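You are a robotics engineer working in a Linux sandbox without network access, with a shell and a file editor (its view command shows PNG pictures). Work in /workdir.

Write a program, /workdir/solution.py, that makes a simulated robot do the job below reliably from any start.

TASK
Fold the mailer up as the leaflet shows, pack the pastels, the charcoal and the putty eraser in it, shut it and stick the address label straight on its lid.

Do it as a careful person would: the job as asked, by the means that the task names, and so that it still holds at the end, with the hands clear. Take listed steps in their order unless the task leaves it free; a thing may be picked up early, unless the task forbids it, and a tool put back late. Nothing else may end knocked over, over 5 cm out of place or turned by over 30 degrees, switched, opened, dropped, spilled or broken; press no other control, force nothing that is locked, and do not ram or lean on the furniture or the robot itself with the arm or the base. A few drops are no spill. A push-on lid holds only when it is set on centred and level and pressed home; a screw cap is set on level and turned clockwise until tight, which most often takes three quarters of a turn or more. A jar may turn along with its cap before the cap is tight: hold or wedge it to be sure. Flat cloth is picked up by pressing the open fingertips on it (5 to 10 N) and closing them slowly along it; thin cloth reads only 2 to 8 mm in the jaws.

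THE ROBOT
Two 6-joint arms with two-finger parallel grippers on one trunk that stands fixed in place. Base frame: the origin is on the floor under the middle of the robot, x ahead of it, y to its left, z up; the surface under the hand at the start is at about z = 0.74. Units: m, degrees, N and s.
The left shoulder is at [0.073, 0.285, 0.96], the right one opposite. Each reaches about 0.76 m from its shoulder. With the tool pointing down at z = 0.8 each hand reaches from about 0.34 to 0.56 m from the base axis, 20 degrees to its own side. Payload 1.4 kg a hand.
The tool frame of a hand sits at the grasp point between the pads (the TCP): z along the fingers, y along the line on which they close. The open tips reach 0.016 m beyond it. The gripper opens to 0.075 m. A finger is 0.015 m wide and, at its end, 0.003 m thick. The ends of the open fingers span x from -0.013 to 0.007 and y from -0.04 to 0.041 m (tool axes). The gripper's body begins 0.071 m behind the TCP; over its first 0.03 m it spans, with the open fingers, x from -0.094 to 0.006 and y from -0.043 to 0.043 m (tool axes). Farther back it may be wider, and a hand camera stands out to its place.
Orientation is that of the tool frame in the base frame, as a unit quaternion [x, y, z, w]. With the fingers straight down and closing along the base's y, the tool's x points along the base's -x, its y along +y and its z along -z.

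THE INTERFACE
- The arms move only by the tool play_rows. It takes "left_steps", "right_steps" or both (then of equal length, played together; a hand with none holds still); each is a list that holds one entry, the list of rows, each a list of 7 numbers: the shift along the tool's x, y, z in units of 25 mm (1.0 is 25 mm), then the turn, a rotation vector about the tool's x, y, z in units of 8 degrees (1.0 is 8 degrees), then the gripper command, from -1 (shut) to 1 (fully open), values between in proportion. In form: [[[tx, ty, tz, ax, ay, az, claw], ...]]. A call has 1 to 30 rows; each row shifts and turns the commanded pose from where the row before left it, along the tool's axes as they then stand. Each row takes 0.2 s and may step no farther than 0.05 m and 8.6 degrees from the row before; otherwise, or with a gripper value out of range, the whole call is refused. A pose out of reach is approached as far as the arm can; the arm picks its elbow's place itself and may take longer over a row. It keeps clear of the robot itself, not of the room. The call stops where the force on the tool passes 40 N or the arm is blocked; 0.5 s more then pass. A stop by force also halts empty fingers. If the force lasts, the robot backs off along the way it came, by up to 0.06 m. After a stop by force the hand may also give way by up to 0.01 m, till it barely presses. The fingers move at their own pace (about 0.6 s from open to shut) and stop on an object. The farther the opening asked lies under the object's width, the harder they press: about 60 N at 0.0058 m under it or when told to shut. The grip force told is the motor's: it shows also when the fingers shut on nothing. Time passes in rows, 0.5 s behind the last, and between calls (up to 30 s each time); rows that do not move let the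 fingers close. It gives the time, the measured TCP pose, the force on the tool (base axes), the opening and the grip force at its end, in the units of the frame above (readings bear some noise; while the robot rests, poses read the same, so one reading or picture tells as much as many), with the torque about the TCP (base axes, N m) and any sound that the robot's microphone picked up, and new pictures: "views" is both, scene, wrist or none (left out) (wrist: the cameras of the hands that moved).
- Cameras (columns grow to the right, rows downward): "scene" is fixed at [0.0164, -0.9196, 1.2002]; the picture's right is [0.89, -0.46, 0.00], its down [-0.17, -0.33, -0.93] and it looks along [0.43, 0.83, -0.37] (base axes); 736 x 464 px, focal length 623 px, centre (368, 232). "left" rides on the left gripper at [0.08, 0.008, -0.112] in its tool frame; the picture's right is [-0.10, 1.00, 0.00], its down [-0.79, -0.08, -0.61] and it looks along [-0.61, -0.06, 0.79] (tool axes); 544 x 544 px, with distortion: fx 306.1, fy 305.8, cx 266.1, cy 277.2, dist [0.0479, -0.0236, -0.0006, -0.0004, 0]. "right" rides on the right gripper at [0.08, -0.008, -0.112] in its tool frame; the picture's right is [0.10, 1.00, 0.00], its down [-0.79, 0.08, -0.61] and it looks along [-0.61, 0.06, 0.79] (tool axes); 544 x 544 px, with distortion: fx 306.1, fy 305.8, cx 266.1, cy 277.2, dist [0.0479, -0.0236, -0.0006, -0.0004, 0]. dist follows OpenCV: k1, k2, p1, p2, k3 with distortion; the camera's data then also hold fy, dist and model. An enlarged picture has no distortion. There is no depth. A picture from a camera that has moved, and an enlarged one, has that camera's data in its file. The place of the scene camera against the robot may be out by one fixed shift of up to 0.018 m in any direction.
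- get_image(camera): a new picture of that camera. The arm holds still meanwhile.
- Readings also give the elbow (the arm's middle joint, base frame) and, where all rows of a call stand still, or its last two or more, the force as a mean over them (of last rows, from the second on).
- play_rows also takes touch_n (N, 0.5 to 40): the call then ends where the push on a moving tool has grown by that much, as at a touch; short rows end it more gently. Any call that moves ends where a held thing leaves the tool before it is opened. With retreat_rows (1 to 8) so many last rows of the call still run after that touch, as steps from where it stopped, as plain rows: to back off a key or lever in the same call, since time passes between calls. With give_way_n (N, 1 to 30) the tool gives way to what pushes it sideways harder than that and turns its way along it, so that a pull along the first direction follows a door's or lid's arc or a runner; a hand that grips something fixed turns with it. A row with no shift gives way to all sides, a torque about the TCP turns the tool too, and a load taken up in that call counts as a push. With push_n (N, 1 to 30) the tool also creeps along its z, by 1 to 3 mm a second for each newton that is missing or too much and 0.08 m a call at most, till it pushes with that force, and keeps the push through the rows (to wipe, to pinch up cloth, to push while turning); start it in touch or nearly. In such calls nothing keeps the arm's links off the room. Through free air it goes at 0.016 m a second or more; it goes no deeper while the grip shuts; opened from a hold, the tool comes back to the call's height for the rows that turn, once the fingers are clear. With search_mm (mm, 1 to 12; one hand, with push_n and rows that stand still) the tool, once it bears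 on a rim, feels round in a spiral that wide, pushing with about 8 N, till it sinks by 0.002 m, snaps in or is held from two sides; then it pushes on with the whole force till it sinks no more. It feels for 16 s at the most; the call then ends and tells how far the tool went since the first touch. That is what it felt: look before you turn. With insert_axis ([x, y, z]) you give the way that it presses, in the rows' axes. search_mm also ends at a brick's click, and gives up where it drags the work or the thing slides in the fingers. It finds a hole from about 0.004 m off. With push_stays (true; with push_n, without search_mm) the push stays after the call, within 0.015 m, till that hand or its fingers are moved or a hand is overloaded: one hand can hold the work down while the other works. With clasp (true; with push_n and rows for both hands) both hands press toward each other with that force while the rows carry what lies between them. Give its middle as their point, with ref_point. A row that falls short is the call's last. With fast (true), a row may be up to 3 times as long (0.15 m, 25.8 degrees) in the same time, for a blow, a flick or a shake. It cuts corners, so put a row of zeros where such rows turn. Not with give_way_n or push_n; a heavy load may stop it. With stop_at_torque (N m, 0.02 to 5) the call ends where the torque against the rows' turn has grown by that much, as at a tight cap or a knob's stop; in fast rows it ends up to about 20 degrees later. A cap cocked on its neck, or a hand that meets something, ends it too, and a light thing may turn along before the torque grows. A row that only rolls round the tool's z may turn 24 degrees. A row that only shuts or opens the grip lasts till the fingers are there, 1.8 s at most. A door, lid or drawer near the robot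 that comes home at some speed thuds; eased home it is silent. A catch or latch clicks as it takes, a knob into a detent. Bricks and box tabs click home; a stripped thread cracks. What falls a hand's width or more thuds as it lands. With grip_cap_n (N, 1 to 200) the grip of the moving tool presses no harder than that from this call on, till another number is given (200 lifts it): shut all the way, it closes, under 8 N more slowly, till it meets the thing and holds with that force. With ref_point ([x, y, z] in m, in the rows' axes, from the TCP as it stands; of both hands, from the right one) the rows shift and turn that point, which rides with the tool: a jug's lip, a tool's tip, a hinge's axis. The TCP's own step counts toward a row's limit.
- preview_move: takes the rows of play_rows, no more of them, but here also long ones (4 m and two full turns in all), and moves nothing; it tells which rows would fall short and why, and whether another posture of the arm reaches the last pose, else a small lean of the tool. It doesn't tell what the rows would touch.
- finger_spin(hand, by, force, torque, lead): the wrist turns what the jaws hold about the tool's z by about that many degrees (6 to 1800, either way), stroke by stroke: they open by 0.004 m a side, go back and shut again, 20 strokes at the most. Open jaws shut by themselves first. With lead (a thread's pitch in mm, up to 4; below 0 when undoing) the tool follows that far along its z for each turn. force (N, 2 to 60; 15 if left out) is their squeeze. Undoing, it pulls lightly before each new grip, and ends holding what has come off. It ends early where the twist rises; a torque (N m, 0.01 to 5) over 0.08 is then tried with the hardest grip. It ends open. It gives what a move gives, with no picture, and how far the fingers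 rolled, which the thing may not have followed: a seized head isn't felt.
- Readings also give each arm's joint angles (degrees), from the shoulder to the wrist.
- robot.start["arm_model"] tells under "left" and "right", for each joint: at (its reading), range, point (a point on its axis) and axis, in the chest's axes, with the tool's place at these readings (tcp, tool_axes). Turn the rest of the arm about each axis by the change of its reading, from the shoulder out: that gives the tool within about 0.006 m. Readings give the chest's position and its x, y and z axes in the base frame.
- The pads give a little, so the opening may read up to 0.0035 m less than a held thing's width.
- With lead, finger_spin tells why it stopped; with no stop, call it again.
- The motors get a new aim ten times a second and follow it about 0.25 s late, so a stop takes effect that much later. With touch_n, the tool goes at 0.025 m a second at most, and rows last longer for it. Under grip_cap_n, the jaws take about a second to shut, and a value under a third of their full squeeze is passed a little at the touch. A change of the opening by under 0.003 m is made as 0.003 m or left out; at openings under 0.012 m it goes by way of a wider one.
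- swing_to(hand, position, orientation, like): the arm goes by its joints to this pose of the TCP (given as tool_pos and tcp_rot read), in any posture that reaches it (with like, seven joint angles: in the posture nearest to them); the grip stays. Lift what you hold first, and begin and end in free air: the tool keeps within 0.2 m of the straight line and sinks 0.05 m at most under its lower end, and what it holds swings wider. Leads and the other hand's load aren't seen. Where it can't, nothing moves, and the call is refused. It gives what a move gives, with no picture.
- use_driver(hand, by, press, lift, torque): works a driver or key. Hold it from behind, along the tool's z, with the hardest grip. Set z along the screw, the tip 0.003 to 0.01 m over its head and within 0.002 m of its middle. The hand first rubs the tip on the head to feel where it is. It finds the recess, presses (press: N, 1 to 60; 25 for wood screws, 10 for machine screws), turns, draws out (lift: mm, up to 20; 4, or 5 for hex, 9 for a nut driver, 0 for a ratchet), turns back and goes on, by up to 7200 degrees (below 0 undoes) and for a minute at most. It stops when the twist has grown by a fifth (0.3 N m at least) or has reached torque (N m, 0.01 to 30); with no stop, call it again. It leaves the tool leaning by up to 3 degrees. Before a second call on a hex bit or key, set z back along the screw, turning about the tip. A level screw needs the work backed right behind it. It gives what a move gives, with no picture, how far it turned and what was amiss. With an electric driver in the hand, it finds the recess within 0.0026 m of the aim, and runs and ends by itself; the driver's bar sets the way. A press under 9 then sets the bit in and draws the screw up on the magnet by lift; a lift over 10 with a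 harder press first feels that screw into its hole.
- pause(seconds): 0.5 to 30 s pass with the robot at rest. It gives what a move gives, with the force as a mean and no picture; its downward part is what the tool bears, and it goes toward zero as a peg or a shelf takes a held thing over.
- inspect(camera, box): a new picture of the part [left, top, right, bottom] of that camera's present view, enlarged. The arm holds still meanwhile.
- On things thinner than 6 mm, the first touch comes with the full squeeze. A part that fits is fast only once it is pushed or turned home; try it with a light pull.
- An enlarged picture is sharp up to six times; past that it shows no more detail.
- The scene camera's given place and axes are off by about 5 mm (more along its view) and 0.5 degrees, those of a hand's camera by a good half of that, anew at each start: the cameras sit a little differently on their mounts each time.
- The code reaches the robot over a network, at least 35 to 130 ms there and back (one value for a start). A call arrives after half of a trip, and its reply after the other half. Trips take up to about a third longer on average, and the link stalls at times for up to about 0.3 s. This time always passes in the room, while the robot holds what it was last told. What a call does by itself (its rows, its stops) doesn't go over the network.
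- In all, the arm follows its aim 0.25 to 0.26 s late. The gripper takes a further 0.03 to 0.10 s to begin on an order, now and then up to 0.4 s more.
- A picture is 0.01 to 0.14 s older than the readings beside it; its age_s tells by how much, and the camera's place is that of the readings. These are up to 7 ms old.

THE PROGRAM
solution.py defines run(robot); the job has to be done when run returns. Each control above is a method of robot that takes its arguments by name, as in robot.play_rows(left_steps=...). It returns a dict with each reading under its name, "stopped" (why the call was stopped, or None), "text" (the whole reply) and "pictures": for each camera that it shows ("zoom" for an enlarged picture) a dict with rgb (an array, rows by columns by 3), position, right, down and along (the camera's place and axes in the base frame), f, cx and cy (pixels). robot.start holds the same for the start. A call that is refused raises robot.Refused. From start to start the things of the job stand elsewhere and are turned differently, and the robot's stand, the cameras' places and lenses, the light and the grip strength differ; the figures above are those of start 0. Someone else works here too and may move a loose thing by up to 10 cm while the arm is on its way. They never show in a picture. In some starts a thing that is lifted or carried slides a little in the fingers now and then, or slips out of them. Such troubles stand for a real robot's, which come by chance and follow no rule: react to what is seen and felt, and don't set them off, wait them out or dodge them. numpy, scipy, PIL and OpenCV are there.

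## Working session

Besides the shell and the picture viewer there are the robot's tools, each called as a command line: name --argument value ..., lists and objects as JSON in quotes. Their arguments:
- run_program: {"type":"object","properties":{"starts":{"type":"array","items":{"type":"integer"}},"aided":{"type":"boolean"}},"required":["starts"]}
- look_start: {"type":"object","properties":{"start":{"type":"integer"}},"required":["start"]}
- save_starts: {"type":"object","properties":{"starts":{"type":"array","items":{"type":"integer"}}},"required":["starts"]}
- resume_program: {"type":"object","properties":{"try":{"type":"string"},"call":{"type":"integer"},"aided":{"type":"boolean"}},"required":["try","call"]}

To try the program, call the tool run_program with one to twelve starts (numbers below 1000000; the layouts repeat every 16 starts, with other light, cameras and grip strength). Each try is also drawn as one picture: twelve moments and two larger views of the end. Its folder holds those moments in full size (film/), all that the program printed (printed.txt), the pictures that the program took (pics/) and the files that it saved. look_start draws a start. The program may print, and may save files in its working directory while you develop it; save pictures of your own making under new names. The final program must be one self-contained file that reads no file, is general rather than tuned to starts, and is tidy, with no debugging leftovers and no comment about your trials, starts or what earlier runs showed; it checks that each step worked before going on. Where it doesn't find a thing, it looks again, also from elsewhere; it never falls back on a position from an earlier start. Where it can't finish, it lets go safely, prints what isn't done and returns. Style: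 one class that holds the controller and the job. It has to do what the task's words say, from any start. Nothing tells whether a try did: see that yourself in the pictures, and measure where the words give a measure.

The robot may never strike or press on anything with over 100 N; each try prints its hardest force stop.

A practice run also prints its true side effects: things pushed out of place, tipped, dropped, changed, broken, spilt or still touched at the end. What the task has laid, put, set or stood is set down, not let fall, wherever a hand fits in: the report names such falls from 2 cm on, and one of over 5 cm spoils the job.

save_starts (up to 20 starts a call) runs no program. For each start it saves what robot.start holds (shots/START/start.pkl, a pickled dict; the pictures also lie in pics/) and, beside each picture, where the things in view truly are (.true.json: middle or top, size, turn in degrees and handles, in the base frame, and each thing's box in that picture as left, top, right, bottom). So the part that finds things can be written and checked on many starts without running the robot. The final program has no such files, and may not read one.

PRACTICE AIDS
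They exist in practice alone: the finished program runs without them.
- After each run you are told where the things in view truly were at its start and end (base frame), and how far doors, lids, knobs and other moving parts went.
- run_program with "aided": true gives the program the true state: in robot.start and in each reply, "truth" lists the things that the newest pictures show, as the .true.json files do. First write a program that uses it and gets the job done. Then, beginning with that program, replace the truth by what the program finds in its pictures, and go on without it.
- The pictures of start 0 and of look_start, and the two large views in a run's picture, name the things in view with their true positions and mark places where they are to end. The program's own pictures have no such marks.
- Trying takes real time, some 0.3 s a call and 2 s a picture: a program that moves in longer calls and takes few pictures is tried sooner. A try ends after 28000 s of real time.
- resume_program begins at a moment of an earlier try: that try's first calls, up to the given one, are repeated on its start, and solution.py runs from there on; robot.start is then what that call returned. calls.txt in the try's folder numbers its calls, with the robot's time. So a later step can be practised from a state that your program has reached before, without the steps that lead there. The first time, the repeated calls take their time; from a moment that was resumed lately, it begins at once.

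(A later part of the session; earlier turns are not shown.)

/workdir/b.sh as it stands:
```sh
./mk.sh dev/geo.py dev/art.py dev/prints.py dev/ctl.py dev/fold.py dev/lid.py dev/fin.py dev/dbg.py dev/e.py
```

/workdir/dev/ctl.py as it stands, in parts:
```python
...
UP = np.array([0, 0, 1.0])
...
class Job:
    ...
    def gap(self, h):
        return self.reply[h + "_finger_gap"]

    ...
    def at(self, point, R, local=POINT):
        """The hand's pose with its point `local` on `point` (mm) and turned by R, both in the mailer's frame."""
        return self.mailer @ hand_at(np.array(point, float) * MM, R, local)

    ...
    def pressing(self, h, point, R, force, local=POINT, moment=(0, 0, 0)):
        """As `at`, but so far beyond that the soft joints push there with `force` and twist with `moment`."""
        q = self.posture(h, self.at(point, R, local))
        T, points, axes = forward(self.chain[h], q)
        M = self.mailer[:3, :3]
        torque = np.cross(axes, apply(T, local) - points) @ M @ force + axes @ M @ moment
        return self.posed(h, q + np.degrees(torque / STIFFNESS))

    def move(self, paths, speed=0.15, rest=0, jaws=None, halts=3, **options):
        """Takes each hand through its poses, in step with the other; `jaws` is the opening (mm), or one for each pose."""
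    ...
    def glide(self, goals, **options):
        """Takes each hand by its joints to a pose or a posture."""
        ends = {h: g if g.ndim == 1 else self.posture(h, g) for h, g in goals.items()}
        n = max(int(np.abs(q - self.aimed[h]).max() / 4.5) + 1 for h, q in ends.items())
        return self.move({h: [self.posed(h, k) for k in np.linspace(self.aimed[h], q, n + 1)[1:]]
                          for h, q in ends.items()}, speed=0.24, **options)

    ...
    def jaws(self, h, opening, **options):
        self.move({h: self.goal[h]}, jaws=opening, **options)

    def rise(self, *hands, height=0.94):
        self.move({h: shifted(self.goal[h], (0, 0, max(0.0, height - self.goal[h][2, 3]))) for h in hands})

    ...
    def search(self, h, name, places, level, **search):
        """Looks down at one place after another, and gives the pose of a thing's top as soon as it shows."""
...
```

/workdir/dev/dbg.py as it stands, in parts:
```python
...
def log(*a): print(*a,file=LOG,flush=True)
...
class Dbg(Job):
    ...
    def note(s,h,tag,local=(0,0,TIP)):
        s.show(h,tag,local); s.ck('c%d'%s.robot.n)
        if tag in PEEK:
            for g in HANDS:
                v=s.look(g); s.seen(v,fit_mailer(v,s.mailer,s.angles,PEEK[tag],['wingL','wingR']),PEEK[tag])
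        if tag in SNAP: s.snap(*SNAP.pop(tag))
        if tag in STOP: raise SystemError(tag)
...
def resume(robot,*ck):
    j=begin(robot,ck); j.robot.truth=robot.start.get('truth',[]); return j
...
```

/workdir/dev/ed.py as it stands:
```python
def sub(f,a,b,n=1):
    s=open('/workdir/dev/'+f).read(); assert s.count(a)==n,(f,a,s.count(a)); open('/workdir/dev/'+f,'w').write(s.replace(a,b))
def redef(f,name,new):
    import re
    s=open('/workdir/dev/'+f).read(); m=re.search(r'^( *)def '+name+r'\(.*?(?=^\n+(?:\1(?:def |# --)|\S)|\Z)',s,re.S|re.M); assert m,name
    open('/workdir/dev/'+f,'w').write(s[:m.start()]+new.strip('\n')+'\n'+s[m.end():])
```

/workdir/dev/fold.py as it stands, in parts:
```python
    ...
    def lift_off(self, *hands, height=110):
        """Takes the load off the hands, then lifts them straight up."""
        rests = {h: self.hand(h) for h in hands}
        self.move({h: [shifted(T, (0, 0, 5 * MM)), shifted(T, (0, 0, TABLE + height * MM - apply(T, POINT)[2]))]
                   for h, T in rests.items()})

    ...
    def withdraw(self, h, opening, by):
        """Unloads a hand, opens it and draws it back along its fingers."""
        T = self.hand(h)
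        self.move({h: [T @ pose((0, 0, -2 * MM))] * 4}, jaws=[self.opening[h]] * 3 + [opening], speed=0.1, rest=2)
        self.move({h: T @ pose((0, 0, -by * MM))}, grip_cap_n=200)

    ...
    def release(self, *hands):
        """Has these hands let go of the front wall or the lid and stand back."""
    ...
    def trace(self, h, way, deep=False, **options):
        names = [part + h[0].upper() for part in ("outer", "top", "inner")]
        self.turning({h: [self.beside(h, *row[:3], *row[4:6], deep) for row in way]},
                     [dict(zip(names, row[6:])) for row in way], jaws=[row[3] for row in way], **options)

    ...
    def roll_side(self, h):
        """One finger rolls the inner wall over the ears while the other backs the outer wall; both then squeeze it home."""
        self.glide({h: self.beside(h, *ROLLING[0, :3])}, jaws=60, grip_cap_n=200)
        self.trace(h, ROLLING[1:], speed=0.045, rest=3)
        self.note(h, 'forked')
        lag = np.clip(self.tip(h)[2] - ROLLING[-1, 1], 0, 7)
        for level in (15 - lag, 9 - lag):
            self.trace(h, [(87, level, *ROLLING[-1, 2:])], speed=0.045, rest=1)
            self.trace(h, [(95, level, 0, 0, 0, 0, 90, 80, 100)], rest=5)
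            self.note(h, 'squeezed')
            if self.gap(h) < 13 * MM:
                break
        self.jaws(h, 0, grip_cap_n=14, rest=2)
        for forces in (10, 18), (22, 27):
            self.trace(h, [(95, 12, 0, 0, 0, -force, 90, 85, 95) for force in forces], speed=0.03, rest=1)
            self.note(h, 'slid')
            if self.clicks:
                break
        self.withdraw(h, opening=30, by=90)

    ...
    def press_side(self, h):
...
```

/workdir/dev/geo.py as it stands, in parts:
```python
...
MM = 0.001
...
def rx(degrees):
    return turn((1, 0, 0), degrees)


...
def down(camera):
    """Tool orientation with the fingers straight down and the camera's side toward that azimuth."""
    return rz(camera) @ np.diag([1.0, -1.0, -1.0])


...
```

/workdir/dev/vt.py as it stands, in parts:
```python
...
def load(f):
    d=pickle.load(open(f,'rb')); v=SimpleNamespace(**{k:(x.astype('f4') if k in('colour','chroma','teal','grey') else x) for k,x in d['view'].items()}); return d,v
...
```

```bash
cd /workdir; for s in 195 205; do echo == $s; grep -B4 -A3 TROUBLE runs/138_start$s/log.txt | cut -c1-290; done
```

```text
== 195
281 pinched r p 154.6,-22.7,37.5 d -5,4,2 F 5,3,5 g2 M(0.363,0.121,0.742,-91.0,t0) innerR=6 outerR=32 topR=20
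282 creased r p 143.6,-21.6,142.1 d -4,-0,3 F -4,4,1 g50 M(0.363,0.121,0.743,-91.0,t2) front=88 innerR=18 topR=41
284 forked r p 82.3,-6.0,18.7 d 1,-2,-2 F 4,-3,3 g33 M(0.363,0.121,0.742,-91.0,t0) bearR=90 fearR=90 front=87 innerR=57 outerR=90 topR=99
   # 286 play_rows stopped in row 2 (left hand): the force on the tool passed its limit at 40 N (the readings are from after the stop); the commanded pose is now the measured one stopped in row 2 (left hand): the force on the tool passed its limit at 40 N (the readings are from after the s
286 TROUBLE stopped in row 2 (left hand): the force on the tool passed its limit at 40 N (the readings are from after the stop); the commanded pose is now the measured one ['side:1564', 'side_wall:1527', 'roll_side:1506', 'trace:1466', 'turning:2120', 'turning:1170', 'move:828', 'after_hal
293 SEE r 0.77/196 mv -0.0,-9.2,0.7 err -1,-7,2 outerR=51 topR=89(54) innerR=22(61)
296 clamped l p -45.3,-59.6,46.4 d -12,-11,-7 F -1,-1,19 g3 M(0.368,0.122,0.742,-94.0,t0) back=88 fearR=86 front=89 innerR=61 topR=54
298 SEE r 0.87/222 mv 1.3,-2.6,0.5 err -3,-1,1 fearR=83(86) topR=88(54) innerR=24(61)
300 clamped l p -47.0,-63.0,45.5 d -12,-14,-7 F -1,1,21 g3 M(0.367,0.122,0.745,-92.0,t3) 
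   # 303 play_rows stopped in row 24 (right hand): the force on the tool passed its limit at 48 N (the readings are from after the stop); the commanded pose is now the measured one stopped in row 24 (right hand): the force on the tool passed its limit at 48 N (the readings are from after t
303 TROUBLE stopped in row 24 (right hand): the force on the tool passed its limit at 48 N (the readings are from after the stop); the commanded pose is now the measured on ['side:1564', 'side_wall:1527', 'roll_side:1501', 'trace:1466', 'turning:2120', 'turning:1170', 'move:828', 'after_ha
310 SEE r 0.83/216 mv -1.2,-7.7,-1.3 err -2,-3,0 outerR=52 topR=77(54) innerR=38(61)
312 clamped l p -47.2,-62.6,45.8 d -10,-8,-6 F 2,1,22 g3 M(0.365,0.124,0.742,-94.0,t0) front=90
314 SEE r 0.83/248 mv -1.2,-5.7,0.5 err -3,-0,1 topR=78(54) innerR=37(61)
== 205
43 SEE l 0.92/181 mv 2.8,1.7,-0.3 err 3,4,-1 
47 touch l p -40.9,-131.5,-1.5 d 4,1,-2 F -2,-1,8 g74 M(0.369,0.03,0.742,-91.0,t0) 
48 down l p -47.4,-135.7,-6.7 d -13,-27,-5 F -2,-3,26 g74 
   # 50 play_rows stopped in row 1 (left hand): the force on the tool passed its limit at 40 N (the readings are from after the stop); the commanded pose is now the measured one stopped in row 1 (left hand): the force on the tool passed its limit at 40 N (the readings are from after the st
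50 TROUBLE stopped in row 1 (left hand): the force on the tool passed its limit at 40 N (the readings are from after the stop); the commanded pose is now the measured one ['front_wall:1321', 'pry:1109', 'jaws:879', 'move:828', 'after_halt:841', 'require:708']
58 SEE r 0.91/417 mv -2.3,-1.7,0.1 err 1,2,-1 front=-0
62 SEE l 0.92/183 mv 2.2,1.5,-0.2 err 3,4,-1 
67 touch l p -40.3,-131.4,-1.2 d 3,1,-2 F -2,-0,6 g75 
68 down l p -46.3,-134.4,-7.2 d -14,-29,-4 F -1,-2,26 g75 
   # 70 play_rows stopped in row 1 (left hand): the force on the tool passed its limit at 40 N (the readings are from after the stop); the commanded pose is now the measured one stopped in row 1 (left hand): the force on the tool passed its limit at 40 N (the readings are from after the st
70 TROUBLE stopped in row 1 (left hand): the force on the tool passed its limit at 40 N (the readings are from after the stop); the commanded pose is now the measured one ['front_wall:1321', 'pry:1109', 'jaws:879', 'move:828', 'after_halt:841', 'require:708']
78 SEE r 0.92/420 mv -2.4,-1.2,0.0 err 1,3,-1 front=-0
82 SEE l 0.92/182 mv 1.4,1.3,-0.1 err 2,4,-1 
87 touch l p -41.6,-130.9,-1.7 d 2,2,-1 F -2,-1,8 g75 
```

```bash
cd /workdir; awk '/===== 7/{f=1} /===== 9/{exit} f' runs/138_start199/log.txt | grep -v "hardest press" | cut -c1-200 | tail -n 26; echo; awk '/===== 7/{f=1} /===== 8/{exit} f' runs/138_start195/log.txt | grep -v "hardest press" | cut -c1-200 | tail -n 12; sed -n '/^87 touch/,+7p' runs/138_start205/log.txt | cut -c1-200
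```

```text
253 clamped r p 44.6,-65.8,44.7 d 19,-12,-8 F 6,-0,20 g2 M(0.367,-0.057,0.745,-89.0,t4) 
257 SEE l 0.93/119 mv -2.2,-6.5,0.7 err 9,-3,-1 front=86(90)
262 touch l p -247.8,-9.2,-1.1 d 3,1,-2 F -1,0,4 g74 M(0.367,-0.057,0.743,-89.0,t1) front=87
263 down l p -251.6,-13.7,-5.9 d -22,-15,-5 F -1,-1,25 g74 M(0.367,-0.057,0.742,-89.0,t0) front=86
265 pinned l p -178.6,-15.5,-6.7 d -23,-14,-12 F -1,-1,27 g71 
266 lifted l p -176.5,-13.6,-3.6 d -15,-15,-10 F -2,-1,26 g71 innerL=6
267 pried l p -174.0,-12.1,-2.6 d 31,-8,-24 F -0,5,23 g66 innerL=41
268 held l p -200.4,-5.9,21.3 d 27,-10,-28 F 0,3,23 g65 
272 SEE l 0.96/169 mv -2.5,1.6,-0.4 err 7,-1,-1 innerL=20
276 behind l p -214.2,-6.3,6.5 d 1,1,-1 F -1,-3,2 g74 innerL=20
278 raised l p -189.9,-8.6,89.0 d 2,1,1 F -0,1,2 g48 M(0.367,-0.057,0.742,-89.0,t1) innerL=23 outerL=33 topL=1
280 inserted l p -152.4,-24.0,41.6 d 0,2,-3 F -0,1,3 g36 
282 pinched l p -156.0,-26.0,35.1 d 4,5,1 F -6,-3,5 g2 M(0.368,-0.057,0.742,-89.0,t1) innerL=2 outerL=29 topL=26
283 creased l p -140.8,-19.3,143.5 d 1,-2,2 F 3,4,-1 g48 M(0.368,-0.058,0.745,-89.0,t3) front=89 innerL=16 topL=46
285 forked l p -81.9,-6.6,19.2 d -1,-1,-3 F -4,-3,3 g32 M(0.368,-0.058,0.742,-89.0,t0) bearL=90 fearL=90 front=86 innerL=58 outerL=90 topL=99
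287 squeezed l p -92.7,-8.1,14.3 d -2,-0,-3 F 1,2,11 g8 innerL=110 topL=70
289 slid l p -94.0,-9.1,12.6 d -9,-13,-13 F -2,-2,26 g8 M(0.368,-0.058,0.741,-89.0,t0) 
290 slid l p -96.5,-11.8,8.9 d -11,-18,-15 F 0,1,28 g8 
298 pressed l p -97.2,-5.6,69.5 d 13,-13,-18 F -1,-0,28 g0 back=87 front=87 innerL=109 lid=-21
302 pressed l p -97.2,-6.2,69.5 d 13,-12,-18 F -1,-1,28 g0 
305 SEE l 0.64/323 mv 1.7,2.4,1.0 err 9,1,-0 fearL=81(90) bearL=83(90) outerL=94(90) topL=35(70) innerL=70(109)
308 SEE l 0.72/283 mv 0.6,-8.2,0.4 err 10,-7,0 lid=-27(-21) topL=86(70) innerL=93(109)
===== 8 set the mailer ready call 308 t 768.3 23:28:45
312 pinched r p 45.0,-61.8,47.7 d 0,2,-0 F 1,-1,3 g2 M(0.358,-0.056,0.741,-88.0,t0) front=89 topL=69
314 clamped r p 48.4,-63.1,45.3 d 16,-9,-10 F 2,-2,21 g2 M(0.386,-0.015,0.742,-89.0,t0) 
319 SEE r 0.76/298 mv -2.8,-4.0,0.2 err 7,-0,-1 lid=-25(-21)

   # 303 play_rows stopped in row 24 (right hand): the force on the tool passed its limit at 48 N (the readings are from after the stop); the commanded pose is now the measured one stopped in row 24 (
303 TROUBLE stopped in row 24 (right hand): the force on the tool passed its limit at 48 N (the readings are from after the stop); the commanded pose is now the measured on ['side:1564', 'side_wall:15
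310 SEE r 0.83/216 mv -1.2,-7.7,-1.3 err -2,-3,0 outerR=52 topR=77(54) innerR=38(61)
312 clamped l p -47.2,-62.6,45.8 d -10,-8,-6 F 2,1,22 g3 M(0.365,0.124,0.742,-94.0,t0) front=90
314 SEE r 0.83/248 mv -1.2,-5.7,0.5 err -3,-0,1 topR=78(54) innerR=37(61)
316 clamped l p -48.6,-64.3,44.8 d -10,-13,-6 F -1,1,23 g3 M(0.366,0.124,0.745,-92.0,t4) 
319 forked r p 82.2,-6.6,19.3 d 1,-2,-3 F 5,-2,1 g31 M(0.366,0.124,0.742,-91.0,t0) fearR=89 front=87 innerR=83 outerR=89 topR=76
321 squeezed r p 92.9,-6.1,13.4 d 3,-2,-2 F -5,3,6 g8 innerR=110 outerR=90 topR=70
   # 323 play_rows  heard: click, click
323 slid r p 93.4,-8.3,9.9 d 11,-13,-12 F 1,-3,21 g9 M(0.366,0.124,0.741,-91.0,t0) innerR=100 topR=81
332 pressed r p 95.2,-3.8,67.1 d -10,-12,-19 F 1,-2,26 g0 M(0.365,0.124,0.742,-91.0,t0) back=89 front=89 innerR=90 lid=-20 topR=90
336 SEE r 0.75/264 mv -2.7,-5.4,-1.6 err -5,1,0 lid=-22
87 touch l p -41.6,-130.9,-1.7 d 2,2,-1 F -2,-1,8 g75 
88 down l p -47.9,-135.1,-6.4 d -14,-26,-5 F -2,-2,26 g75 
90 pinned l p -48.9,-62.2,-5.9 d -16,-27,-12 F -2,-4,28 g72 M(0.368,0.03,0.742,-91.0,t0) 
91 lifted l p -47.0,-60.2,-3.6 d -16,-16,-10 F -0,-4,26 g71 front=8
92 pried l p -44.2,-56.9,-1.7 d -14,30,-24 F 3,-1,28 g68 front=39
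93 held l p -37.9,-84.3,21.4 d -15,26,-28 F 3,-1,26 g68 
97 SEE l 0.94/212 mv -1.6,-0.5,-0.0 err 0,4,-1 front=18
101 hold r p 49.4,19.4,-3.0 d 29,-20,-22 F 4,-4,27 g0 M(0.369,0.031,0.741,-91.0,t0) front=18
```

```bash
cd /workdir; cat dev/sq.py | head -30; cat > dev/sl.py <<'EOF'
import re,glob,sys
for run in sys.argv[1:]:
  for f in sorted(glob.glob(f'runs/{run}_start*/log.txt')):
    t=open(f).read()
    for st in (6,7):
        m=re.search(r'===== %d.*?(?====== %d|\Z)'%(st,st+1),t,re.S)
        if not m: continue
        o=[]
        for l in m[0].split('\n'):
            if 'heard' in l: o.append('C%d'%l.count('click'))
            k=re.match(r'\d+ (squeezed|slid|pressed) (\w) p (\S+) d \S+ F (\S+) g(\d+)',l)
            if k:
                i=re.search(r'inner[LR]=(\d+)',l); p=[float(x) for x in k[3].split(',')]
                o.append(f"{k[1][:2]}({abs(p[0]):.0f},{p[2]:.0f} F{k[4].split(',')[2]} g{k[5]} i{i[1] if i else '-'})")
        print(f.split('/')[1][:3],f.split('start')[1][:3].strip('/l'),st,' '.join(o))
EOF
python3 dev/sl.py 138 137 123
```

```text
import sys,glob,re,pickle
__name__='x'; exec(open('/workdir/dev/t3.py').read())
rows=[]
for r in sys.argv[1:]:
  for d in sorted(glob.glob(f'/workdir/runs/{r}_*')):
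    try: L=open(d+'/log.txt').read().split('===== 8')[0].split('\n')
    except: continue
    a={}; f=None
    for i,l in enumerate(L):
        w=l.split()
        if len(w)<3 or w[1]=='SEE': continue
        if w[0]=='=====': st=w[1]
        for k,v in re.findall(r'(\w+)=(-?\d+)',l): a[k]=int(v)
        if w[1]=='forked': H=w[2].upper(); f=(a['top'+H],a['inner'+H])
        if w[1]=='squeezed' and f:
            rp=pickle.load(open(f'{d}/ck_c{w[0]}.pkl','rb'))[1]['reply']; h={'l':'left','r':'right'}[w[2]]
            nx=next((k for k in range(1,8) if i+k<len(L) and 'click' in L[i+k]),0)
            rows.append((round(rp[h+'_finger_force']),float(w[4].split(',')[2]),w[9],f,a['top'+H],nx,st+w[2],d[14:]))
import collections
G=collections.defaultdict(list)
for r in rows: G[r[0]//4*4].append(r)
for k in sorted(G): print(k,' '.join(f"{r[1]:.0f}{r[2]}c{r[5]}"+('' if r[3][0]>95 else '*') for r in sorted(G[k],key=lambda r:r[1])))
138 191 6 sq(92,14 F3 g8 i112) C2 sl(92,12 F18 g9 i100) pr(97,69 F23 g0 i92)
138 191 7 sq(94,12 F3 g8 i109) C2 sl(95,8 F18 g9 i100) pr(98,67 F25 g0 i90)
138 192 6 sq(92,14 F6 g8 i112) C2 sl(93,9 F22 g9 i100) pr(99,67 F26 g0 i94)
138 192 7 sq(92,14 F4 g8 i110) C2 sl(93,12 F19 g9 i100) pr(98,68 F24 g0 i90)
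138 193 6 sq(92,15 F5 g8 i109) C2 sl(92,11 F21 g9 i99) pr(94,69 F23 g0 i92)
138 193 7 sq(93,14 F6 g8 i110) C2 sl(93,11 F20 g9 i100) pr(96,67 F26 g0 i90)
138 194 6 sq(92,13 F3 g8 i107) C2 sl(92,10 F18 g9 i100) pr(96,69 F22 g0 i94)
138 194 7 sq(93,14 F6 g8 i108) C2 sl(95,11 F20 g9 i99) pr(96,68 F28 g0 i91)
138 195 6 sq(91,14 F5 g8 i109) C2 sl(92,11 F20 g9 i100) pr(94,70 F24 g0 i92)
138 195 7 sq(93,13 F6 g8 i110) C2 sl(93,10 F21 g9 i100) pr(95,67 F26 g0 i90)
138 197 6 sq(92,14 F6 g8 i112) C2 sl(92,11 F17 g9 i100) pr(94,70 F24 g0 i92)
138 197 7 sq(93,14 F5 g8 i108) C2 sl(94,10 F20 g9 i100) pr(97,68 F23 g0 i91)
138 199 6 sq(92,15 F6 g8 i111) C2 sl(93,11 F26 g9 i99) pr(97,69 F24 g0 i92)
138 199 7 sq(93,14 F11 g8 i110) sl(94,13 F26 g8 i-) sl(96,9 F28 g8 i-) pr(97,70 F28 g0 i109) pr(97,70 F28 g0 i-)
138 202 6 sq(91,14 F3 g8 i110) C2 sl(92,11 F20 g9 i100) pr(97,69 F26 g0 i92)
138 202 7 sq(93,14 F6 g8 i110) sl(94,11 F14 g9 i103) C2 sl(96,10 F20 g9 i100) pr(99,69 F23 g0 i92)
138 203 6 sq(91,15 F3 g8 i109) C2 sl(91,12 F21 g9 i100) pr(95,69 F25 g0 i92)
138 203 7 sq(92,15 F5 g8 i110) C2 sl(94,11 F21 g9 i100) pr(97,68 F24 g0 i90)
138 204 6 sq(93,15 F5 g8 i110) C2 sl(92,12 F18 g9 i100) pr(95,69 F24 g0 i91)
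138 204 7 sq(92,14 F5 g8 i108) C2 sl(94,10 F19 g9 i99) pr(99,68 F25 g0 i91)
138 205 6 sq(92,14 F3 g8 i105) C2 sl(94,12 F25 g9 i100) pr(97,70 F25 g0 i91)
138 205 7 sq(93,16 F6 g9 i107) sl(95,12 F25 g9 i-) sl(97,8 F30 g9 i106) C2 pr(99,67 F25 g0 i91)
138 207 6 sq(92,14 F4 g9 i110) C2 sl(91,11 F22 g9 i100) pr(97,69 F24 g0 i92)
138 207 7 sq(93,14 F7 g8 i109) sl(95,12 F19 g9 i104) C2 sl(98,9 F25 g9 i100) pr(96,68 F24 g0 i90)
137 180 6 sq(92,14 F2 g8 i110) C2 sl(93,11 F19 g9 i100) pr(97,69 F24 g0 i92)
137 180 7 sq(93,14 F5 g8 i107) C2 sl(96,8 F21 g9 i100) pr(98,66 F26 g0 i88)
137 181 6 sq(92,14 F6 g8 i109) sl(92,12 F16 g9 i101) C2 sl(92,9 F20 g9 i-) pr(96,70 F27 g0 i93)
137 181 7 sq(93,15 F5 g8 i108) C2 sl(94,11 F19 g9 i100) pr(98,67 F25 g0 i90)
137 182 6 sq(91,15 F6 g8 i110) C2 sl(91,12 F22 g9 i100) pr(95,70 F24 g0 i92)
137 182 7 sq(92,15 F7 g8 i110) C2 sl(93,12 F22 g9 i100) pr(96,67 F25 g0 i90)
137 183 6 sq(92,14 F6 g8 i111) C2 sl(94,11 F21 g9 i100) pr(99,69 F25 g0 i94)
137 183 7 sq(92,14 F6 g8 i110) C2 sl(93,12 F21 g9 i100) pr(94,69 F26 g0 i91)
137 184 6 sq(92,15 F5 g8 i112) C2 sl(92,12 F18 g9 i100) pr(95,70 F24 g0 i92)
137 184 7 sq(93,15 F7 g8 i111) C2 sl(93,11 F18 g9 i99) pr(94,68 F25 g0 i91)
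137 185 6 sq(92,14 F5 g8 i110) sl(93,11 F18 g9 i101) C2 sl(94,8 F22 g9 i100) pr(97,69 F23 g0 i92)
137 185 7 sq(92,15 F5 g8 i107) C2 sl(94,10 F20 g9 i100) pr(99,67 F26 g0 i93)
137 186 6 sq(91,14 F6 g8 i111) C2 sl(92,12 F18 g9 i100) pr(94,70 F24 g0 i92)
137 186 7 sq(94,14 F6 g8 i109) C2 sl(94,11 F19 g9 i100) pr(98,68 F24 g0 i92)
137 187 6 sq(91,14 F4 g9 i107) C2 sl(91,12 F18 g9 i99) pr(94,69 F26 g0 i91)
137 187 7 sq(93,15 F2 g8 i110) C2 sl(94,11 F17 g9 i99) pr(97,69 F25 g0 i90)
137 188 6 sq(91,15 F2 g9 i109) C2 sl(91,11 F19 g9 i100) pr(97,69 F25 g0 i93)
137 188 7 sq(93,14 F6 g9 i108) C2 sl(94,11 F18 g9 i100) pr(97,67 F24 g0 i91)
137 189 6 sq(92,14 F5 g8 i112) C2 sl(93,12 F20 g9 i100) pr(98,69 F26 g0 i94)
137 189 7 sq(94,14 F8 g8 i107) C2 sl(95,11 F20 g9 i100) pr(96,68 F24 g0 i90)
137 190 6 sq(92,14 F5 g8 i110) C2 sl(93,12 F22 g9 i100) pr(96,69 F25 g0 i92)
137 190 7 sq(92,13 F4 g8 i107) C2 sl(93,10 F20 g9 i100) pr(93,68 F25 g0 i90)
137 191 6 sq(91,14 F4 g9 i110) sl(92,12 F18 g9 i103) C2 sl(93,8 F17 g9 i100) pr(96,69 F25 g0 i92)
137 191 7 sq(95,13 F3 g8 i109) C2 sl(96,10 F18 g9 i100) pr(97,68 F24 g0 i90)
123 156 6 sq(91,14 F4 g8 i110) C2 sl(90,10 F17 g9 i100) pr(95,70 F24 g0 i94)
123 156 7 sq(93,12 F5 g8 i110) C2 sl(95,8 F17 g9 i99) pr(98,67 F24 g0 i92)
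123 157 6 sq(91,15 F7 g8 i110) C2 sl(93,12 F18 g9 i100) pr(94,70 F24 g0 i91)
123 157 7 sq(92,14 F4 g8 i107) C2 sl(93,12 F20 g9 i100) pr(96,68 F23 g0 i89)
123 158 6 sq(91,14 F4 g9 i106) C2 sl(92,9 F17 g9 i99) pr(97,69 F26 g0 i92)
123 158 7 sq(93,15 F8 g9 i108) C2 sl(94,10 F18 g9 i100) pr(96,68 F25 g0 i91)
123 159 6 sq(91,13 F4 g8 i110) sl(92,11 F18 g9 i108) C2 sl(93,9 F21 g9 i100) pr(97,68 F24 g0 i94)
123 159 7 sq(92,14 F6 g8 i111) C2 sl(92,11 F19 g9 i100) pr(96,68 F24 g0 i91)
123 160 6 sq(91,14 F7 g8 i110) C2 sl(93,10 F23 g9 i100) pr(99,67 F26 g0 i92)
123 160 7 sq(93,14 F6 g8 i111) C2 sl(94,11 F21 g9 i100) pr(98,67 F27 g0 i90)
123 161 6 sq(92,15 F8 g8 i112) C2 sl(91,12 F24 g9 i100) pr(96,68 F23 g0 i94)
123 161 7 sq(93,14 F6 g8 i106) C2 sl(94,11 F21 g9 i100) pr(94,67 F24 g0 i89)
123 162 6 sq(92,14 F9 g8 i112) C2 sl(92,11 F24 g9 i100) pr(98,68 F27 g0 i94)
123 162 7 sq(91,15 F7 g8 i109) C2 sl(93,12 F22 g9 i100) pr(94,69 F25 g0 i91)
123 163 6 sq(92,13 F3 g8 i108) C2 sl(93,9 F19 g9 i100) pr(98,67 F24 g0 i93)
123 163 7 sq(93,14 F5 g8 i108) C2 sl(94,11 F18 g9 i100) pr(96,67 F25 g0 i90)
123 164 6 sq(92,14 F3 g8 i112) C2 sl(92,10 F21 g9 i99) pr(98,68 F26 g0 i94)
123 164 7 sq(94,15 F6 g8 i110) C2 sl(96,10 F20 g9 i99) pr(100,66 F26 g0 i91)
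123 165 6 sq(91,14 F4 g8 i105) C2 sl(91,10 F20 g9 i99) pr(96,69 F25 g0 i90)
123 165 7 sq(94,14 F5 g8 i107) C2 sl(95,12 F18 g9 i100) pr(97,68 F24 g0 i90)
123 166 6 sq(92,14 F7 g8 i111) C2 sl(92,10 F20 g9 i100) pr(97,68 F26 g0 i93)
123 166 7 sq(94,13 F7 g8 i105) C2 sl(96,10 F19 g9 i100) pr(98,67 F25 g0 i89)
123 167 6 sq(92,14 F7 g8 i110) C2 sl(93,10 F20 g9 i100) pr(97,68 F25 g0 i93)
123 167 7 sq(92,14 F6 g8 i110) C2 sl(93,11 F19 g9 i100) pr(96,69 F26 g0 i90)
```

```bash
cd /workdir; cat > dev/e.py <<'EOF'
def exp(robot):
    j=resume(robot,'138_start199','c287'); h='left'
    def ff(): return 'grip %.1f gap %.1f'%(j.reply[h+'_finger_force'],j.gap(h)*1000)
    log(ff())
    j.jaws(h, 0, grip_cap_n=14, rest=2); log(ff())
    for cap,forces in (14,(10, 18)), (10,(22, 24)),(7,(22,24)),(4,(22,24)):
        j.trace(h, [(95, 12, 0, 0, 0, -force, 90, 85, 95) for force in forces], speed=0.03, rest=2, grip_cap_n=cap)
        j.note(h, 'slid%d'%cap); log(ff())
        if j.clicks: break
EOF
./b.sh; python3 - <<'EOF'
import pickle,glob,re,sys
sys.path.insert(0,'/workdir')
for d in sorted(glob.glob('runs/138_*'))+sorted(glob.glob('runs/137_*')):
    o=[]
    for l in open(d+'/log.txt'):
        w=l.split()
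        if len(w)>3 and w[1]=='slid' and w[2] in 'lr':
            r=pickle.load(open(f'{d}/ck_c{w[0]}.pkl','rb'))[1]['reply']; h={'l':'left','r':'right'}[w[2]]
            o.append(f"{w[2]} F{w[8].split(',')[2]} grip{r[h+'_finger_force']:.0f} g{r[h+'_finger_gap']*1000:.1f} t{r['t']:.0f}")
    print(d[5:],' | '.join(o))
EOF
```

```text
built
138_start191 l F18 grip16 g9.0 t662 | r F18 grip16 g9.0 t840
138_start192 r F22 grip17 g9.2 t563 | l F19 grip16 g9.1 t729
138_start193 l F21 grip16 g9.0 t579 | r F20 grip16 g9.0 t752
138_start194 r F18 grip15 g9.0 t547 | l F20 grip18 g9.0 t709
138_start195 l F20 grip15 g9.2 t571 | r F21 grip15 g9.2 t809
138_start197 l F17 grip16 g9.0 t585 | r F20 grip17 g9.3 t760
138_start199 r F26 grip17 g9.0 t558 | l F26 grip42 g8.4 t732 | l F28 grip41 g8.4 t733
138_start202 l F20 grip16 g9.1 t555 | r F14 grip15 g9.1 t721 | r F20 grip16 g9.1 t722
138_start203 l F21 grip17 g9.2 t564 | r F21 grip17 g9.2 t732
138_start204 l F18 grip14 g9.0 t600 | r F19 grip15 g9.0 t772
138_start205 l F25 grip17 g9.2 t678 | r F25 grip38 g8.6 t848 | r F30 grip38 g8.6 t849
138_start207 l F22 grip16 g9.0 t616 | r F19 grip18 g9.0 t792 | r F25 grip18 g9.0 t793
137_start180 l F19 grip15 g9.1 t664 | r F21 grip17 g9.4 t834
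137_start181 l F16 grip15 g9.0 t645 | l F20 grip16 g9.2 t646 | r F19 grip17 g9.2 t831
137_start182 l F22 grip15 g9.1 t658 | r F22 grip16 g9.1 t829
137_start183 r F21 grip16 g9.1 t648 | l F21 grip17 g9.1 t815
137_start184 l F18 grip16 g9.1 t542 | r F18 grip16 g9.1 t712
137_start185 l F18 grip16 g8.9 t648 | l F22 grip18 g9.3 t650 | r F20 grip16 g9.1 t825
137_start186 l F18 grip16 g9.0 t625 | r F19 grip16 g9.3 t838
137_start187 l F18 grip16 g9.1 t651 | r F17 grip16 g9.1 t865
137_start188 l F19 grip15 g9.1 t665 | r F18 grip14 g9.1 t842
137_start189 l F20 grip18 g9.1 t612 | r F20 grip18 g9.1 t790
137_start190 l F22 grip17 g9.1 t634 | r F20 grip16 g9.2 t806
137_start191 l F18 grip17 g9.0 t738 | l F17 grip15 g9.0 t739 | r F18 grip15 g9.0 t1086
```

```bash
cd /workdir; python3 - <<'EOF'
import pickle,glob,re,sys
for d in sorted(glob.glob('runs/138_*'))+sorted(glob.glob('runs/137_*'))+sorted(glob.glob('runs/123_*')):
    o=[]
    for l in open(d+'/log.txt').read().split('===== 8')[0].split('\n'):
        w=l.split()
        if len(w)>3 and w[1] in('slid','squeezed') and w[2] in 'lr':
            r=pickle.load(open(f'{d}/ck_c{w[0]}.pkl','rb'))[1]['reply']; h={'l':'left','r':'right'}[w[2]]
            o.append(('| ' if w[1]=='squeezed' else '')+f"{r[h+'_finger_force']:.0f}/{r[h+'_finger_gap']*1000:.1f}")
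    print(d[5:],' '.join(o))
EOF
sed -n 283,292p runs/138_start199/calls.txt | cut -c1-200
```

```text
138_start191 | 56/8.4 16/9.0 | 55/8.4 16/9.0
138_start192 | 60/8.4 17/9.2 | 60/8.4 16/9.1
138_start193 | 56/8.5 16/9.0 | 55/8.5 16/9.0
138_start194 | 54/8.4 15/9.0 | 54/8.4 18/9.0
138_start195 | 58/8.3 15/9.2 | 58/8.3 15/9.2
138_start197 | 58/8.4 16/9.0 | 58/8.4 17/9.3
138_start199 | 56/8.4 17/9.0 | 42/8.4 42/8.4 41/8.4
138_start202 | 58/8.4 16/9.1 | 58/8.4 15/9.1 16/9.1
138_start203 | 52/8.5 17/9.2 | 53/8.5 17/9.2
138_start204 | 50/8.4 14/9.0 | 50/8.4 15/9.0
138_start205 | 54/8.4 17/9.2 | 38/8.6 38/8.6 38/8.6
138_start207 | 55/8.6 16/9.0 | 55/8.3 18/9.0 18/9.0
137_start180 | 57/8.4 15/9.1 | 57/8.4 17/9.4
137_start181 | 58/8.4 15/9.0 16/9.2 | 56/8.4 17/9.2
137_start182 | 58/8.4 15/9.1 | 58/8.4 16/9.1
137_start183 | 56/8.4 16/9.1 | 56/8.4 17/9.1
137_start184 | 57/8.5 16/9.1 | 57/8.3 16/9.1
137_start185 | 56/8.4 16/8.9 18/9.3 | 57/8.4 16/9.1
137_start186 | 58/8.4 16/9.0 | 58/8.4 16/9.3
137_start187 | 44/8.6 16/9.1 | 42/8.5 16/9.1
137_start188 | 50/8.6 15/9.1 | 48/8.6 14/9.1
137_start189 | 54/8.4 18/9.1 | 54/8.4 18/9.1
137_start190 | 54/8.4 17/9.1 | 54/8.5 16/9.2
137_start191 | 55/8.6 17/9.0 15/9.0 | 55/8.4 15/9.0
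123_start156 | 50/8.5 15/9.3 | 50/8.5 14/9.1
123_start157 | 53/8.3 16/9.2 | 54/8.5 17/9.2
123_start158 | 54/8.6 15/9.0 | 54/8.6 15/9.4
123_start159 | 55/8.5 17/8.9 18/9.2 | 55/8.5 16/8.9
123_start160 | 60/8.5 16/9.2 | 60/8.5 16/9.2
123_start161 | 56/8.5 17/9.2 | 55/8.5 16/9.2
123_start162 | 54/8.4 18/9.1 | 53/8.5 17/9.1
123_start163 | 58/8.4 16/9.3 | 57/8.4 16/9.3
123_start164 | 57/8.4 16/9.2 | 57/8.4 16/9.2
123_start165 | 58/8.4 16/9.2 | 58/8.4 15/9.0
123_start166 | 59/8.5 16/9.2 | 56/8.5 15/9.0
123_start167 | 56/8.3 16/9.0 | 54/8.3 16/9.0
283 717.6 s play_rows
284 720.0 s play_rows
285 726.4 s play_rows
286 727.4 s play_rows
287 729.2 s play_rows
288 730.4 s play_rows
289 731.9 s play_rows
290 733.1 s play_rows
291 735.3 s play_rows
292 736.5 s play_rows
```

```bash
cd /workdir; python3 - <<'EOF'
exec(open('/workdir/dev/ed.py').read())
sub('ctl.py','''    def rise(self, *hands, height=0.94):
''','''    def ease_grip(self, h, force):
        """Lowers the squeeze on what the fingers hold; jaws that don't follow are opened a little and shut anew."""
        self.jaws(h, 0, grip_cap_n=force, rest=2)
        for _ in range(2):
            if self.reply[h + "_finger_force"] > force + 10:
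                self.jaws(h, self.gap(h) / MM + 5, rest=3)
                self.jaws(h, 0, rest=7)

    def rise(self, *hands, height=0.94):
''')
sub('fold.py','''        self.jaws(h, 0, grip_cap_n=14, rest=2)
''','''        self.ease_grip(h, 14)
''')
EOF
cat > dev/e.py <<'EOF'
def exp(robot):
    j=resume(robot,'138_start199','c287'); h='left'; g='right'
    def ff(): return 'grip %.1f gap %.1f'%(j.reply[h+'_finger_force'],j.gap(h)*1000)
    log(ff())
    j.ease_grip(h,14); log(ff()); j.note(h,'eased')
    for forces in (10, 18), (22, 27):
        j.trace(h, [(95, 12, 0, 0, 0, -force, 90, 85, 95) for force in forces], speed=0.03, rest=1)
        j.note(h, 'slid'); log(ff())
        if j.clicks: break
    j.withdraw(h, opening=30, by=90); j.release(g); j.press_side(h)
EOF
./b.sh
```

```text
built
```

resume_program --try "138_start199" --call 287 --aided true

```text
start 199: the program ran to its end; ended at 758 s after 14 calls; force stops 0; side effects: none; picture: runs/139_start199/film.png
truly, at the start (base frame, m): mailer middle [0.454, -0.063, 0.741], turned -57.0 degrees; pastels middle [0.541, -0.469, 0.757], turned -108.0 degrees; mailer inside top [0.458, -0.061, 0.743], turned -57.0 degrees; charcoal middle [0.471, -0.442, 0.756], turned -114.0 degrees; putty eraser middle [0.408, -0.429, 0.756], turned -103.0 degrees; label middle [0.448, 0.33, 0.815], turned -90.0 degrees; label feeder middle [0.474, 0.33, 0.777], turned -90.0 degrees; folded orange t-shirt middle [0.472, 0.535, 0.771], turned -89.0 degrees; folded orange t-shirt middle [0.481, 0.528, 0.75], turned -91.0 degrees; mailer right front ear middle [0.442, -0.215, 0.741], turned to -0.0 degrees (shut 90.0, open 0.0); mailer front wall middle [0.375, -0.114, 0.741], turned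 to 0.0 degrees (shut 90.0, open 0.0); mailer left inner wall middle [0.34, 0.115, 0.741], turned to 0.0 degrees (shut 90.0, open 0.0); picking board middle [0.48, -0.446, 0.744], turned -111.0 degrees; mailer right outer wall middle [0.527, -0.175, 0.741], turned to -0.0 degrees (shut 90.0, open 0.0); mailer left wall top middle [0.361, 0.083, 0.741], turned to 0.0 degrees (shut 90.0, open 0.0); mailer right wall top middle [0.548, -0.208, 0.741], turned to 0.0 degrees (shut 90.0, open 0.0)
truly, at the end (base frame, m): mailer middle [0.368, -0.058, 0.741], turned -89.0 degrees; pastels middle [0.541, -0.469, 0.757], turned -108.0 degrees; mailer inside top [0.372, -0.058, 0.743], turned -89.0 degrees; charcoal middle [0.471, -0.442, 0.756], turned -114.0 degrees; putty eraser middle [0.408, -0.429, 0.756], turned -103.0 degrees; label middle [0.448, 0.33, 0.815], turned -90.0 degrees; mailer left wall top middle [0.365, 0.037, 0.813], turned to 88.9 degrees (shut 90.0, open 0.0); mailer left lid wing middle [0.446, 0.057, 0.866], turned to 1.1 degrees (shut 90.0, open 0.0); mailer left inner wall middle [0.366, 0.033, 0.778], turned to 90.6 degrees (shut 90.0, open 0.0); mailer left outer wall middle [0.365, 0.041, 0.777], turned to 89.6 degrees (shut 90.0, open 0.0); mailer left back ear middle [0.399, 0.038, 0.776], turned to 89.5 degrees (shut 90.0, open 0.0); mailer lid middle [0.449, -0.056, 0.866], turned to -21.2 degrees (shut 90.0, open 0.0); mailer front wall middle [0.308, -0.059, 0.777], turned to 89.2 degrees (shut 90.0, open 0.0); mailer back wall middle [0.427, -0.057, 0.777], turned to 89.1 degrees (shut 90.0, open 0.0); mailer tuck flap middle [0.483, -0.055, 0.948], turned to -0.1 degrees (shut 90.0, open 0.0); mailer right wall top middle [0.37,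 -0.153, 0.813], turned to 87.4 degrees (shut 90.0, open 0.0)
truly, parts that move: mailer right front ear turns from 90 (shut) to 0 (open) degrees: -0 at the start, -50.3 to 151.5 on the way, 89.5 at the end; mailer front wall turns from 90 (shut) to 0 (open) degrees: 0 at the start, 0 to 152.7 on the way, 89.2 at the end; mailer left inner wall turns from 90 (shut) to 0 (open) degrees: 0 at the start, 0 to 109.8 on the way, 90.6 at the end; mailer right outer wall turns from 90 (shut) to 0 (open) degrees: -0 at the start, -0.2 to 90.3 on the way, 89.6 at the end; mailer left wall top turns from 90 (shut) to 0 (open) degrees: 0 at the start, 0 to 99.2 on the way, 88.9 at the end; mailer right wall top turns from 90 (shut) to 0 (open) degrees: 0 at the start, -0.3 to 99 on the way, 87.4 at the end; mailer left outer wall turns from 90 (shut) to 0 (open) degrees: -0 at the start, -0.1 to 90.3 on the way, 89.6 at the end; mailer left back ear turns from 90 (shut) to 0 (open) degrees: 0 at the start, -18.9 to 144.9 on the way, 89.5 at the end
```

```bash
cd /workdir; cut -c1-200 runs/139_start199/log.txt; cat runs/139_start199/calls.txt | tail -n 15 | head -6
cat > dev/e.py <<'EOF'
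def exp(robot):
    j=resume(robot,'138_start199','c287'); h='left'; g='right'; s=-1
    j.withdraw(h, opening=30, by=90); j.release(g)
    R = rx(8) @ down(90 - 90 * s)
    for x,F in (94,28),(90,28),(87,28),(90,34):
        j.glide({h: j.at((s * x, 0, 100), R)}, jaws=0)
        j.move({h: j.at((s * x, 0, 81), R)}, rest=1)
        j.move({h: [j.pressing(h, (s * x, 0, 74), R, -force * UP) for force in (5, F)]}, speed=0.03, rest=1)
        j.note(h, 'pressed %d %d'%(x,F))
        j.lift_off(h, height=130)
        if j.clicks: break
EOF
./b.sh
```

```text
grip 42.0 gap 8.4
grip 20.3 gap 8.7
290 eased l p -93.3,-8.0,12.5 d -2,-0,-1 F 1,1,2 g9 
291 slid l p -94.2,-9.5,10.3 d -9,-13,-10 F 1,0,20 g9 M(0.368,-0.058,0.741,-89.0,t0) innerL=109 topL=71
grip 20.3 gap 9.0
292 slid l p -96.6,-11.7,7.7 d -10,-18,-13 F -0,-1,25 g9 innerL=104 topL=76
grip 21.1 gap 9.0
   # 300 play_rows  heard: click, click
300 pressed l p -96.0,-6.2,68.3 d 12,-12,-17 F 0,2,25 g0 M(0.368,-0.058,0.742,-89.0,t0) front=89 innerL=90 lid=-21 topL=90
287 729.2 s play_rows
288 730.4 s play_rows
289 731.9 s play_rows
290 734.5 s play_rows
291 736.1 s play_rows
292 737.3 s play_rows
built
```

resume_program --try "138_start199" --call 287 --aided true

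```text
start 199: the program ran to its end; ended at 765 s after 21 calls; force stops 0; side effects: none; picture: runs/140_start199/film.png
truly, at the start (base frame, m): mailer middle [0.454, -0.063, 0.741], turned -57.0 degrees; pastels middle [0.541, -0.469, 0.757], turned -108.0 degrees; mailer inside top [0.458, -0.061, 0.743], turned -57.0 degrees; charcoal middle [0.471, -0.442, 0.756], turned -114.0 degrees; putty eraser middle [0.408, -0.429, 0.756], turned -103.0 degrees; label middle [0.448, 0.33, 0.815], turned -90.0 degrees; label feeder middle [0.474, 0.33, 0.777], turned -90.0 degrees; folded orange t-shirt middle [0.472, 0.535, 0.771], turned -89.0 degrees; folded orange t-shirt middle [0.481, 0.528, 0.75], turned -91.0 degrees; mailer right front ear middle [0.442, -0.215, 0.741], turned to -0.0 degrees (shut 90.0, open 0.0); mailer front wall middle [0.375, -0.114, 0.741], turned to 0.0 degrees (shut 90.0, open 0.0); mailer left inner wall middle [0.34, 0.115, 0.741], turned to 0.0 degrees (shut 90.0, open 0.0); picking board middle [0.48, -0.446, 0.744], turned -111.0 degrees; mailer right outer wall middle [0.527, -0.175, 0.741], turned to -0.0 degrees (shut 90.0, open 0.0); mailer left wall top middle [0.361, 0.083, 0.741], turned to 0.0 degrees (shut 90.0, open 0.0); mailer right wall top middle [0.548, -0.208, 0.741], turned to 0.0 degrees (shut 90.0, open 0.0)
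truly, at the end (base frame, m): mailer middle [0.368, -0.058, 0.741], turned -89.0 degrees; pastels middle [0.541, -0.469, 0.757], turned -108.0 degrees; mailer inside top [0.372, -0.058, 0.743], turned -89.0 degrees; charcoal middle [0.471, -0.442, 0.756], turned -114.0 degrees; putty eraser middle [0.408, -0.429, 0.756], turned -103.0 degrees; mailer left wall top middle [0.365, 0.037, 0.814], turned to 69.5 degrees (shut 90.0, open 0.0); mailer left lid wing middle [0.45, 0.058, 0.865], turned to 1.1 degrees (shut 90.0, open 0.0); mailer left inner wall middle [0.365, 0.033, 0.78], turned to 109.1 degrees (shut 90.0, open 0.0); mailer left outer wall middle [0.365, 0.041, 0.777], turned to 89.9 degrees (shut 90.0, open 0.0); mailer left front ear middle [0.331, 0.037, 0.777], turned to 89.6 degrees (shut 90.0, open 0.0); mailer left back ear middle [0.4, 0.038, 0.777], turned to 89.6 degrees (shut 90.0, open 0.0); mailer lid middle [0.453, -0.056, 0.865], turned to -21.1 degrees (shut 90.0, open 0.0); mailer front wall middle [0.307, -0.059, 0.777], turned to 87.2 degrees (shut 90.0, open 0.0); mailer back wall middle [0.428, -0.056, 0.777], turned to 87.3 degrees (shut 90.0, open 0.0); mailer tuck flap middle [0.489, -0.055, 0.947], turned to -0.1 degrees (shut 90.0, open 0.0); mailer right wall top middle [0.37, -0.153, 0.813], turned to 87.5 degrees (shut 90.0, open 0.0)
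truly, parts that move: mailer right front ear turns from 90 (shut) to 0 (open) degrees: -0 at the start, -0 to 89.5 on the way, 89.5 at the end; mailer front wall turns from 90 (shut) to 0 (open) degrees: 0 at the start, 0 to 87.2 on the way, 87.2 at the end; mailer left inner wall turns from 90 (shut) to 0 (open) degrees: 0 at the start, 0 to 109.8 on the way, 109.1 at the end; mailer right outer wall turns from 90 (shut) to 0 (open) degrees: -0 at the start, -0 to 89.6 on the way, 89.6 at the end; mailer left wall top turns from 90 (shut) to 0 (open) degrees: 0 at the start, 0 to 70.3 on the way, 69.5 at the end; mailer right wall top turns from 90 (shut) to 0 (open) degrees: 0 at the start, 0 to 87.5 on the way, 87.5 at the end; mailer left outer wall turns from 90 (shut) to 0 (open) degrees: 90 at the start, 89.8 to 90 on the way, 89.9 at the end; mailer left front ear turns from 90 (shut) to 0 (open) degrees: 89.6 at the start, 89.6 to 89.6 on the way, 89.6 at the end
```

```bash
cd /workdir; cut -c1-200 runs/140_start199/log.txt
```

```text
295 pressed 94 28 l p -97.5,-5.3,69.6 d 13,-13,-18 F 0,1,28 g0 M(0.368,-0.058,0.741,-89.0,t0) back=87 innerL=109 lid=-21
299 pressed 90 28 l p -93.2,-4.4,69.3 d 13,-14,-18 F 0,1,28 g0 front=87
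303 pressed 87 28 l p -91.4,-4.6,68.6 d 14,-13,-17 F -0,-1,27 g0 
307 pressed 90 34 l p -94.4,-5.9,65.9 d 16,-16,-19 F 1,0,29 g0 
```

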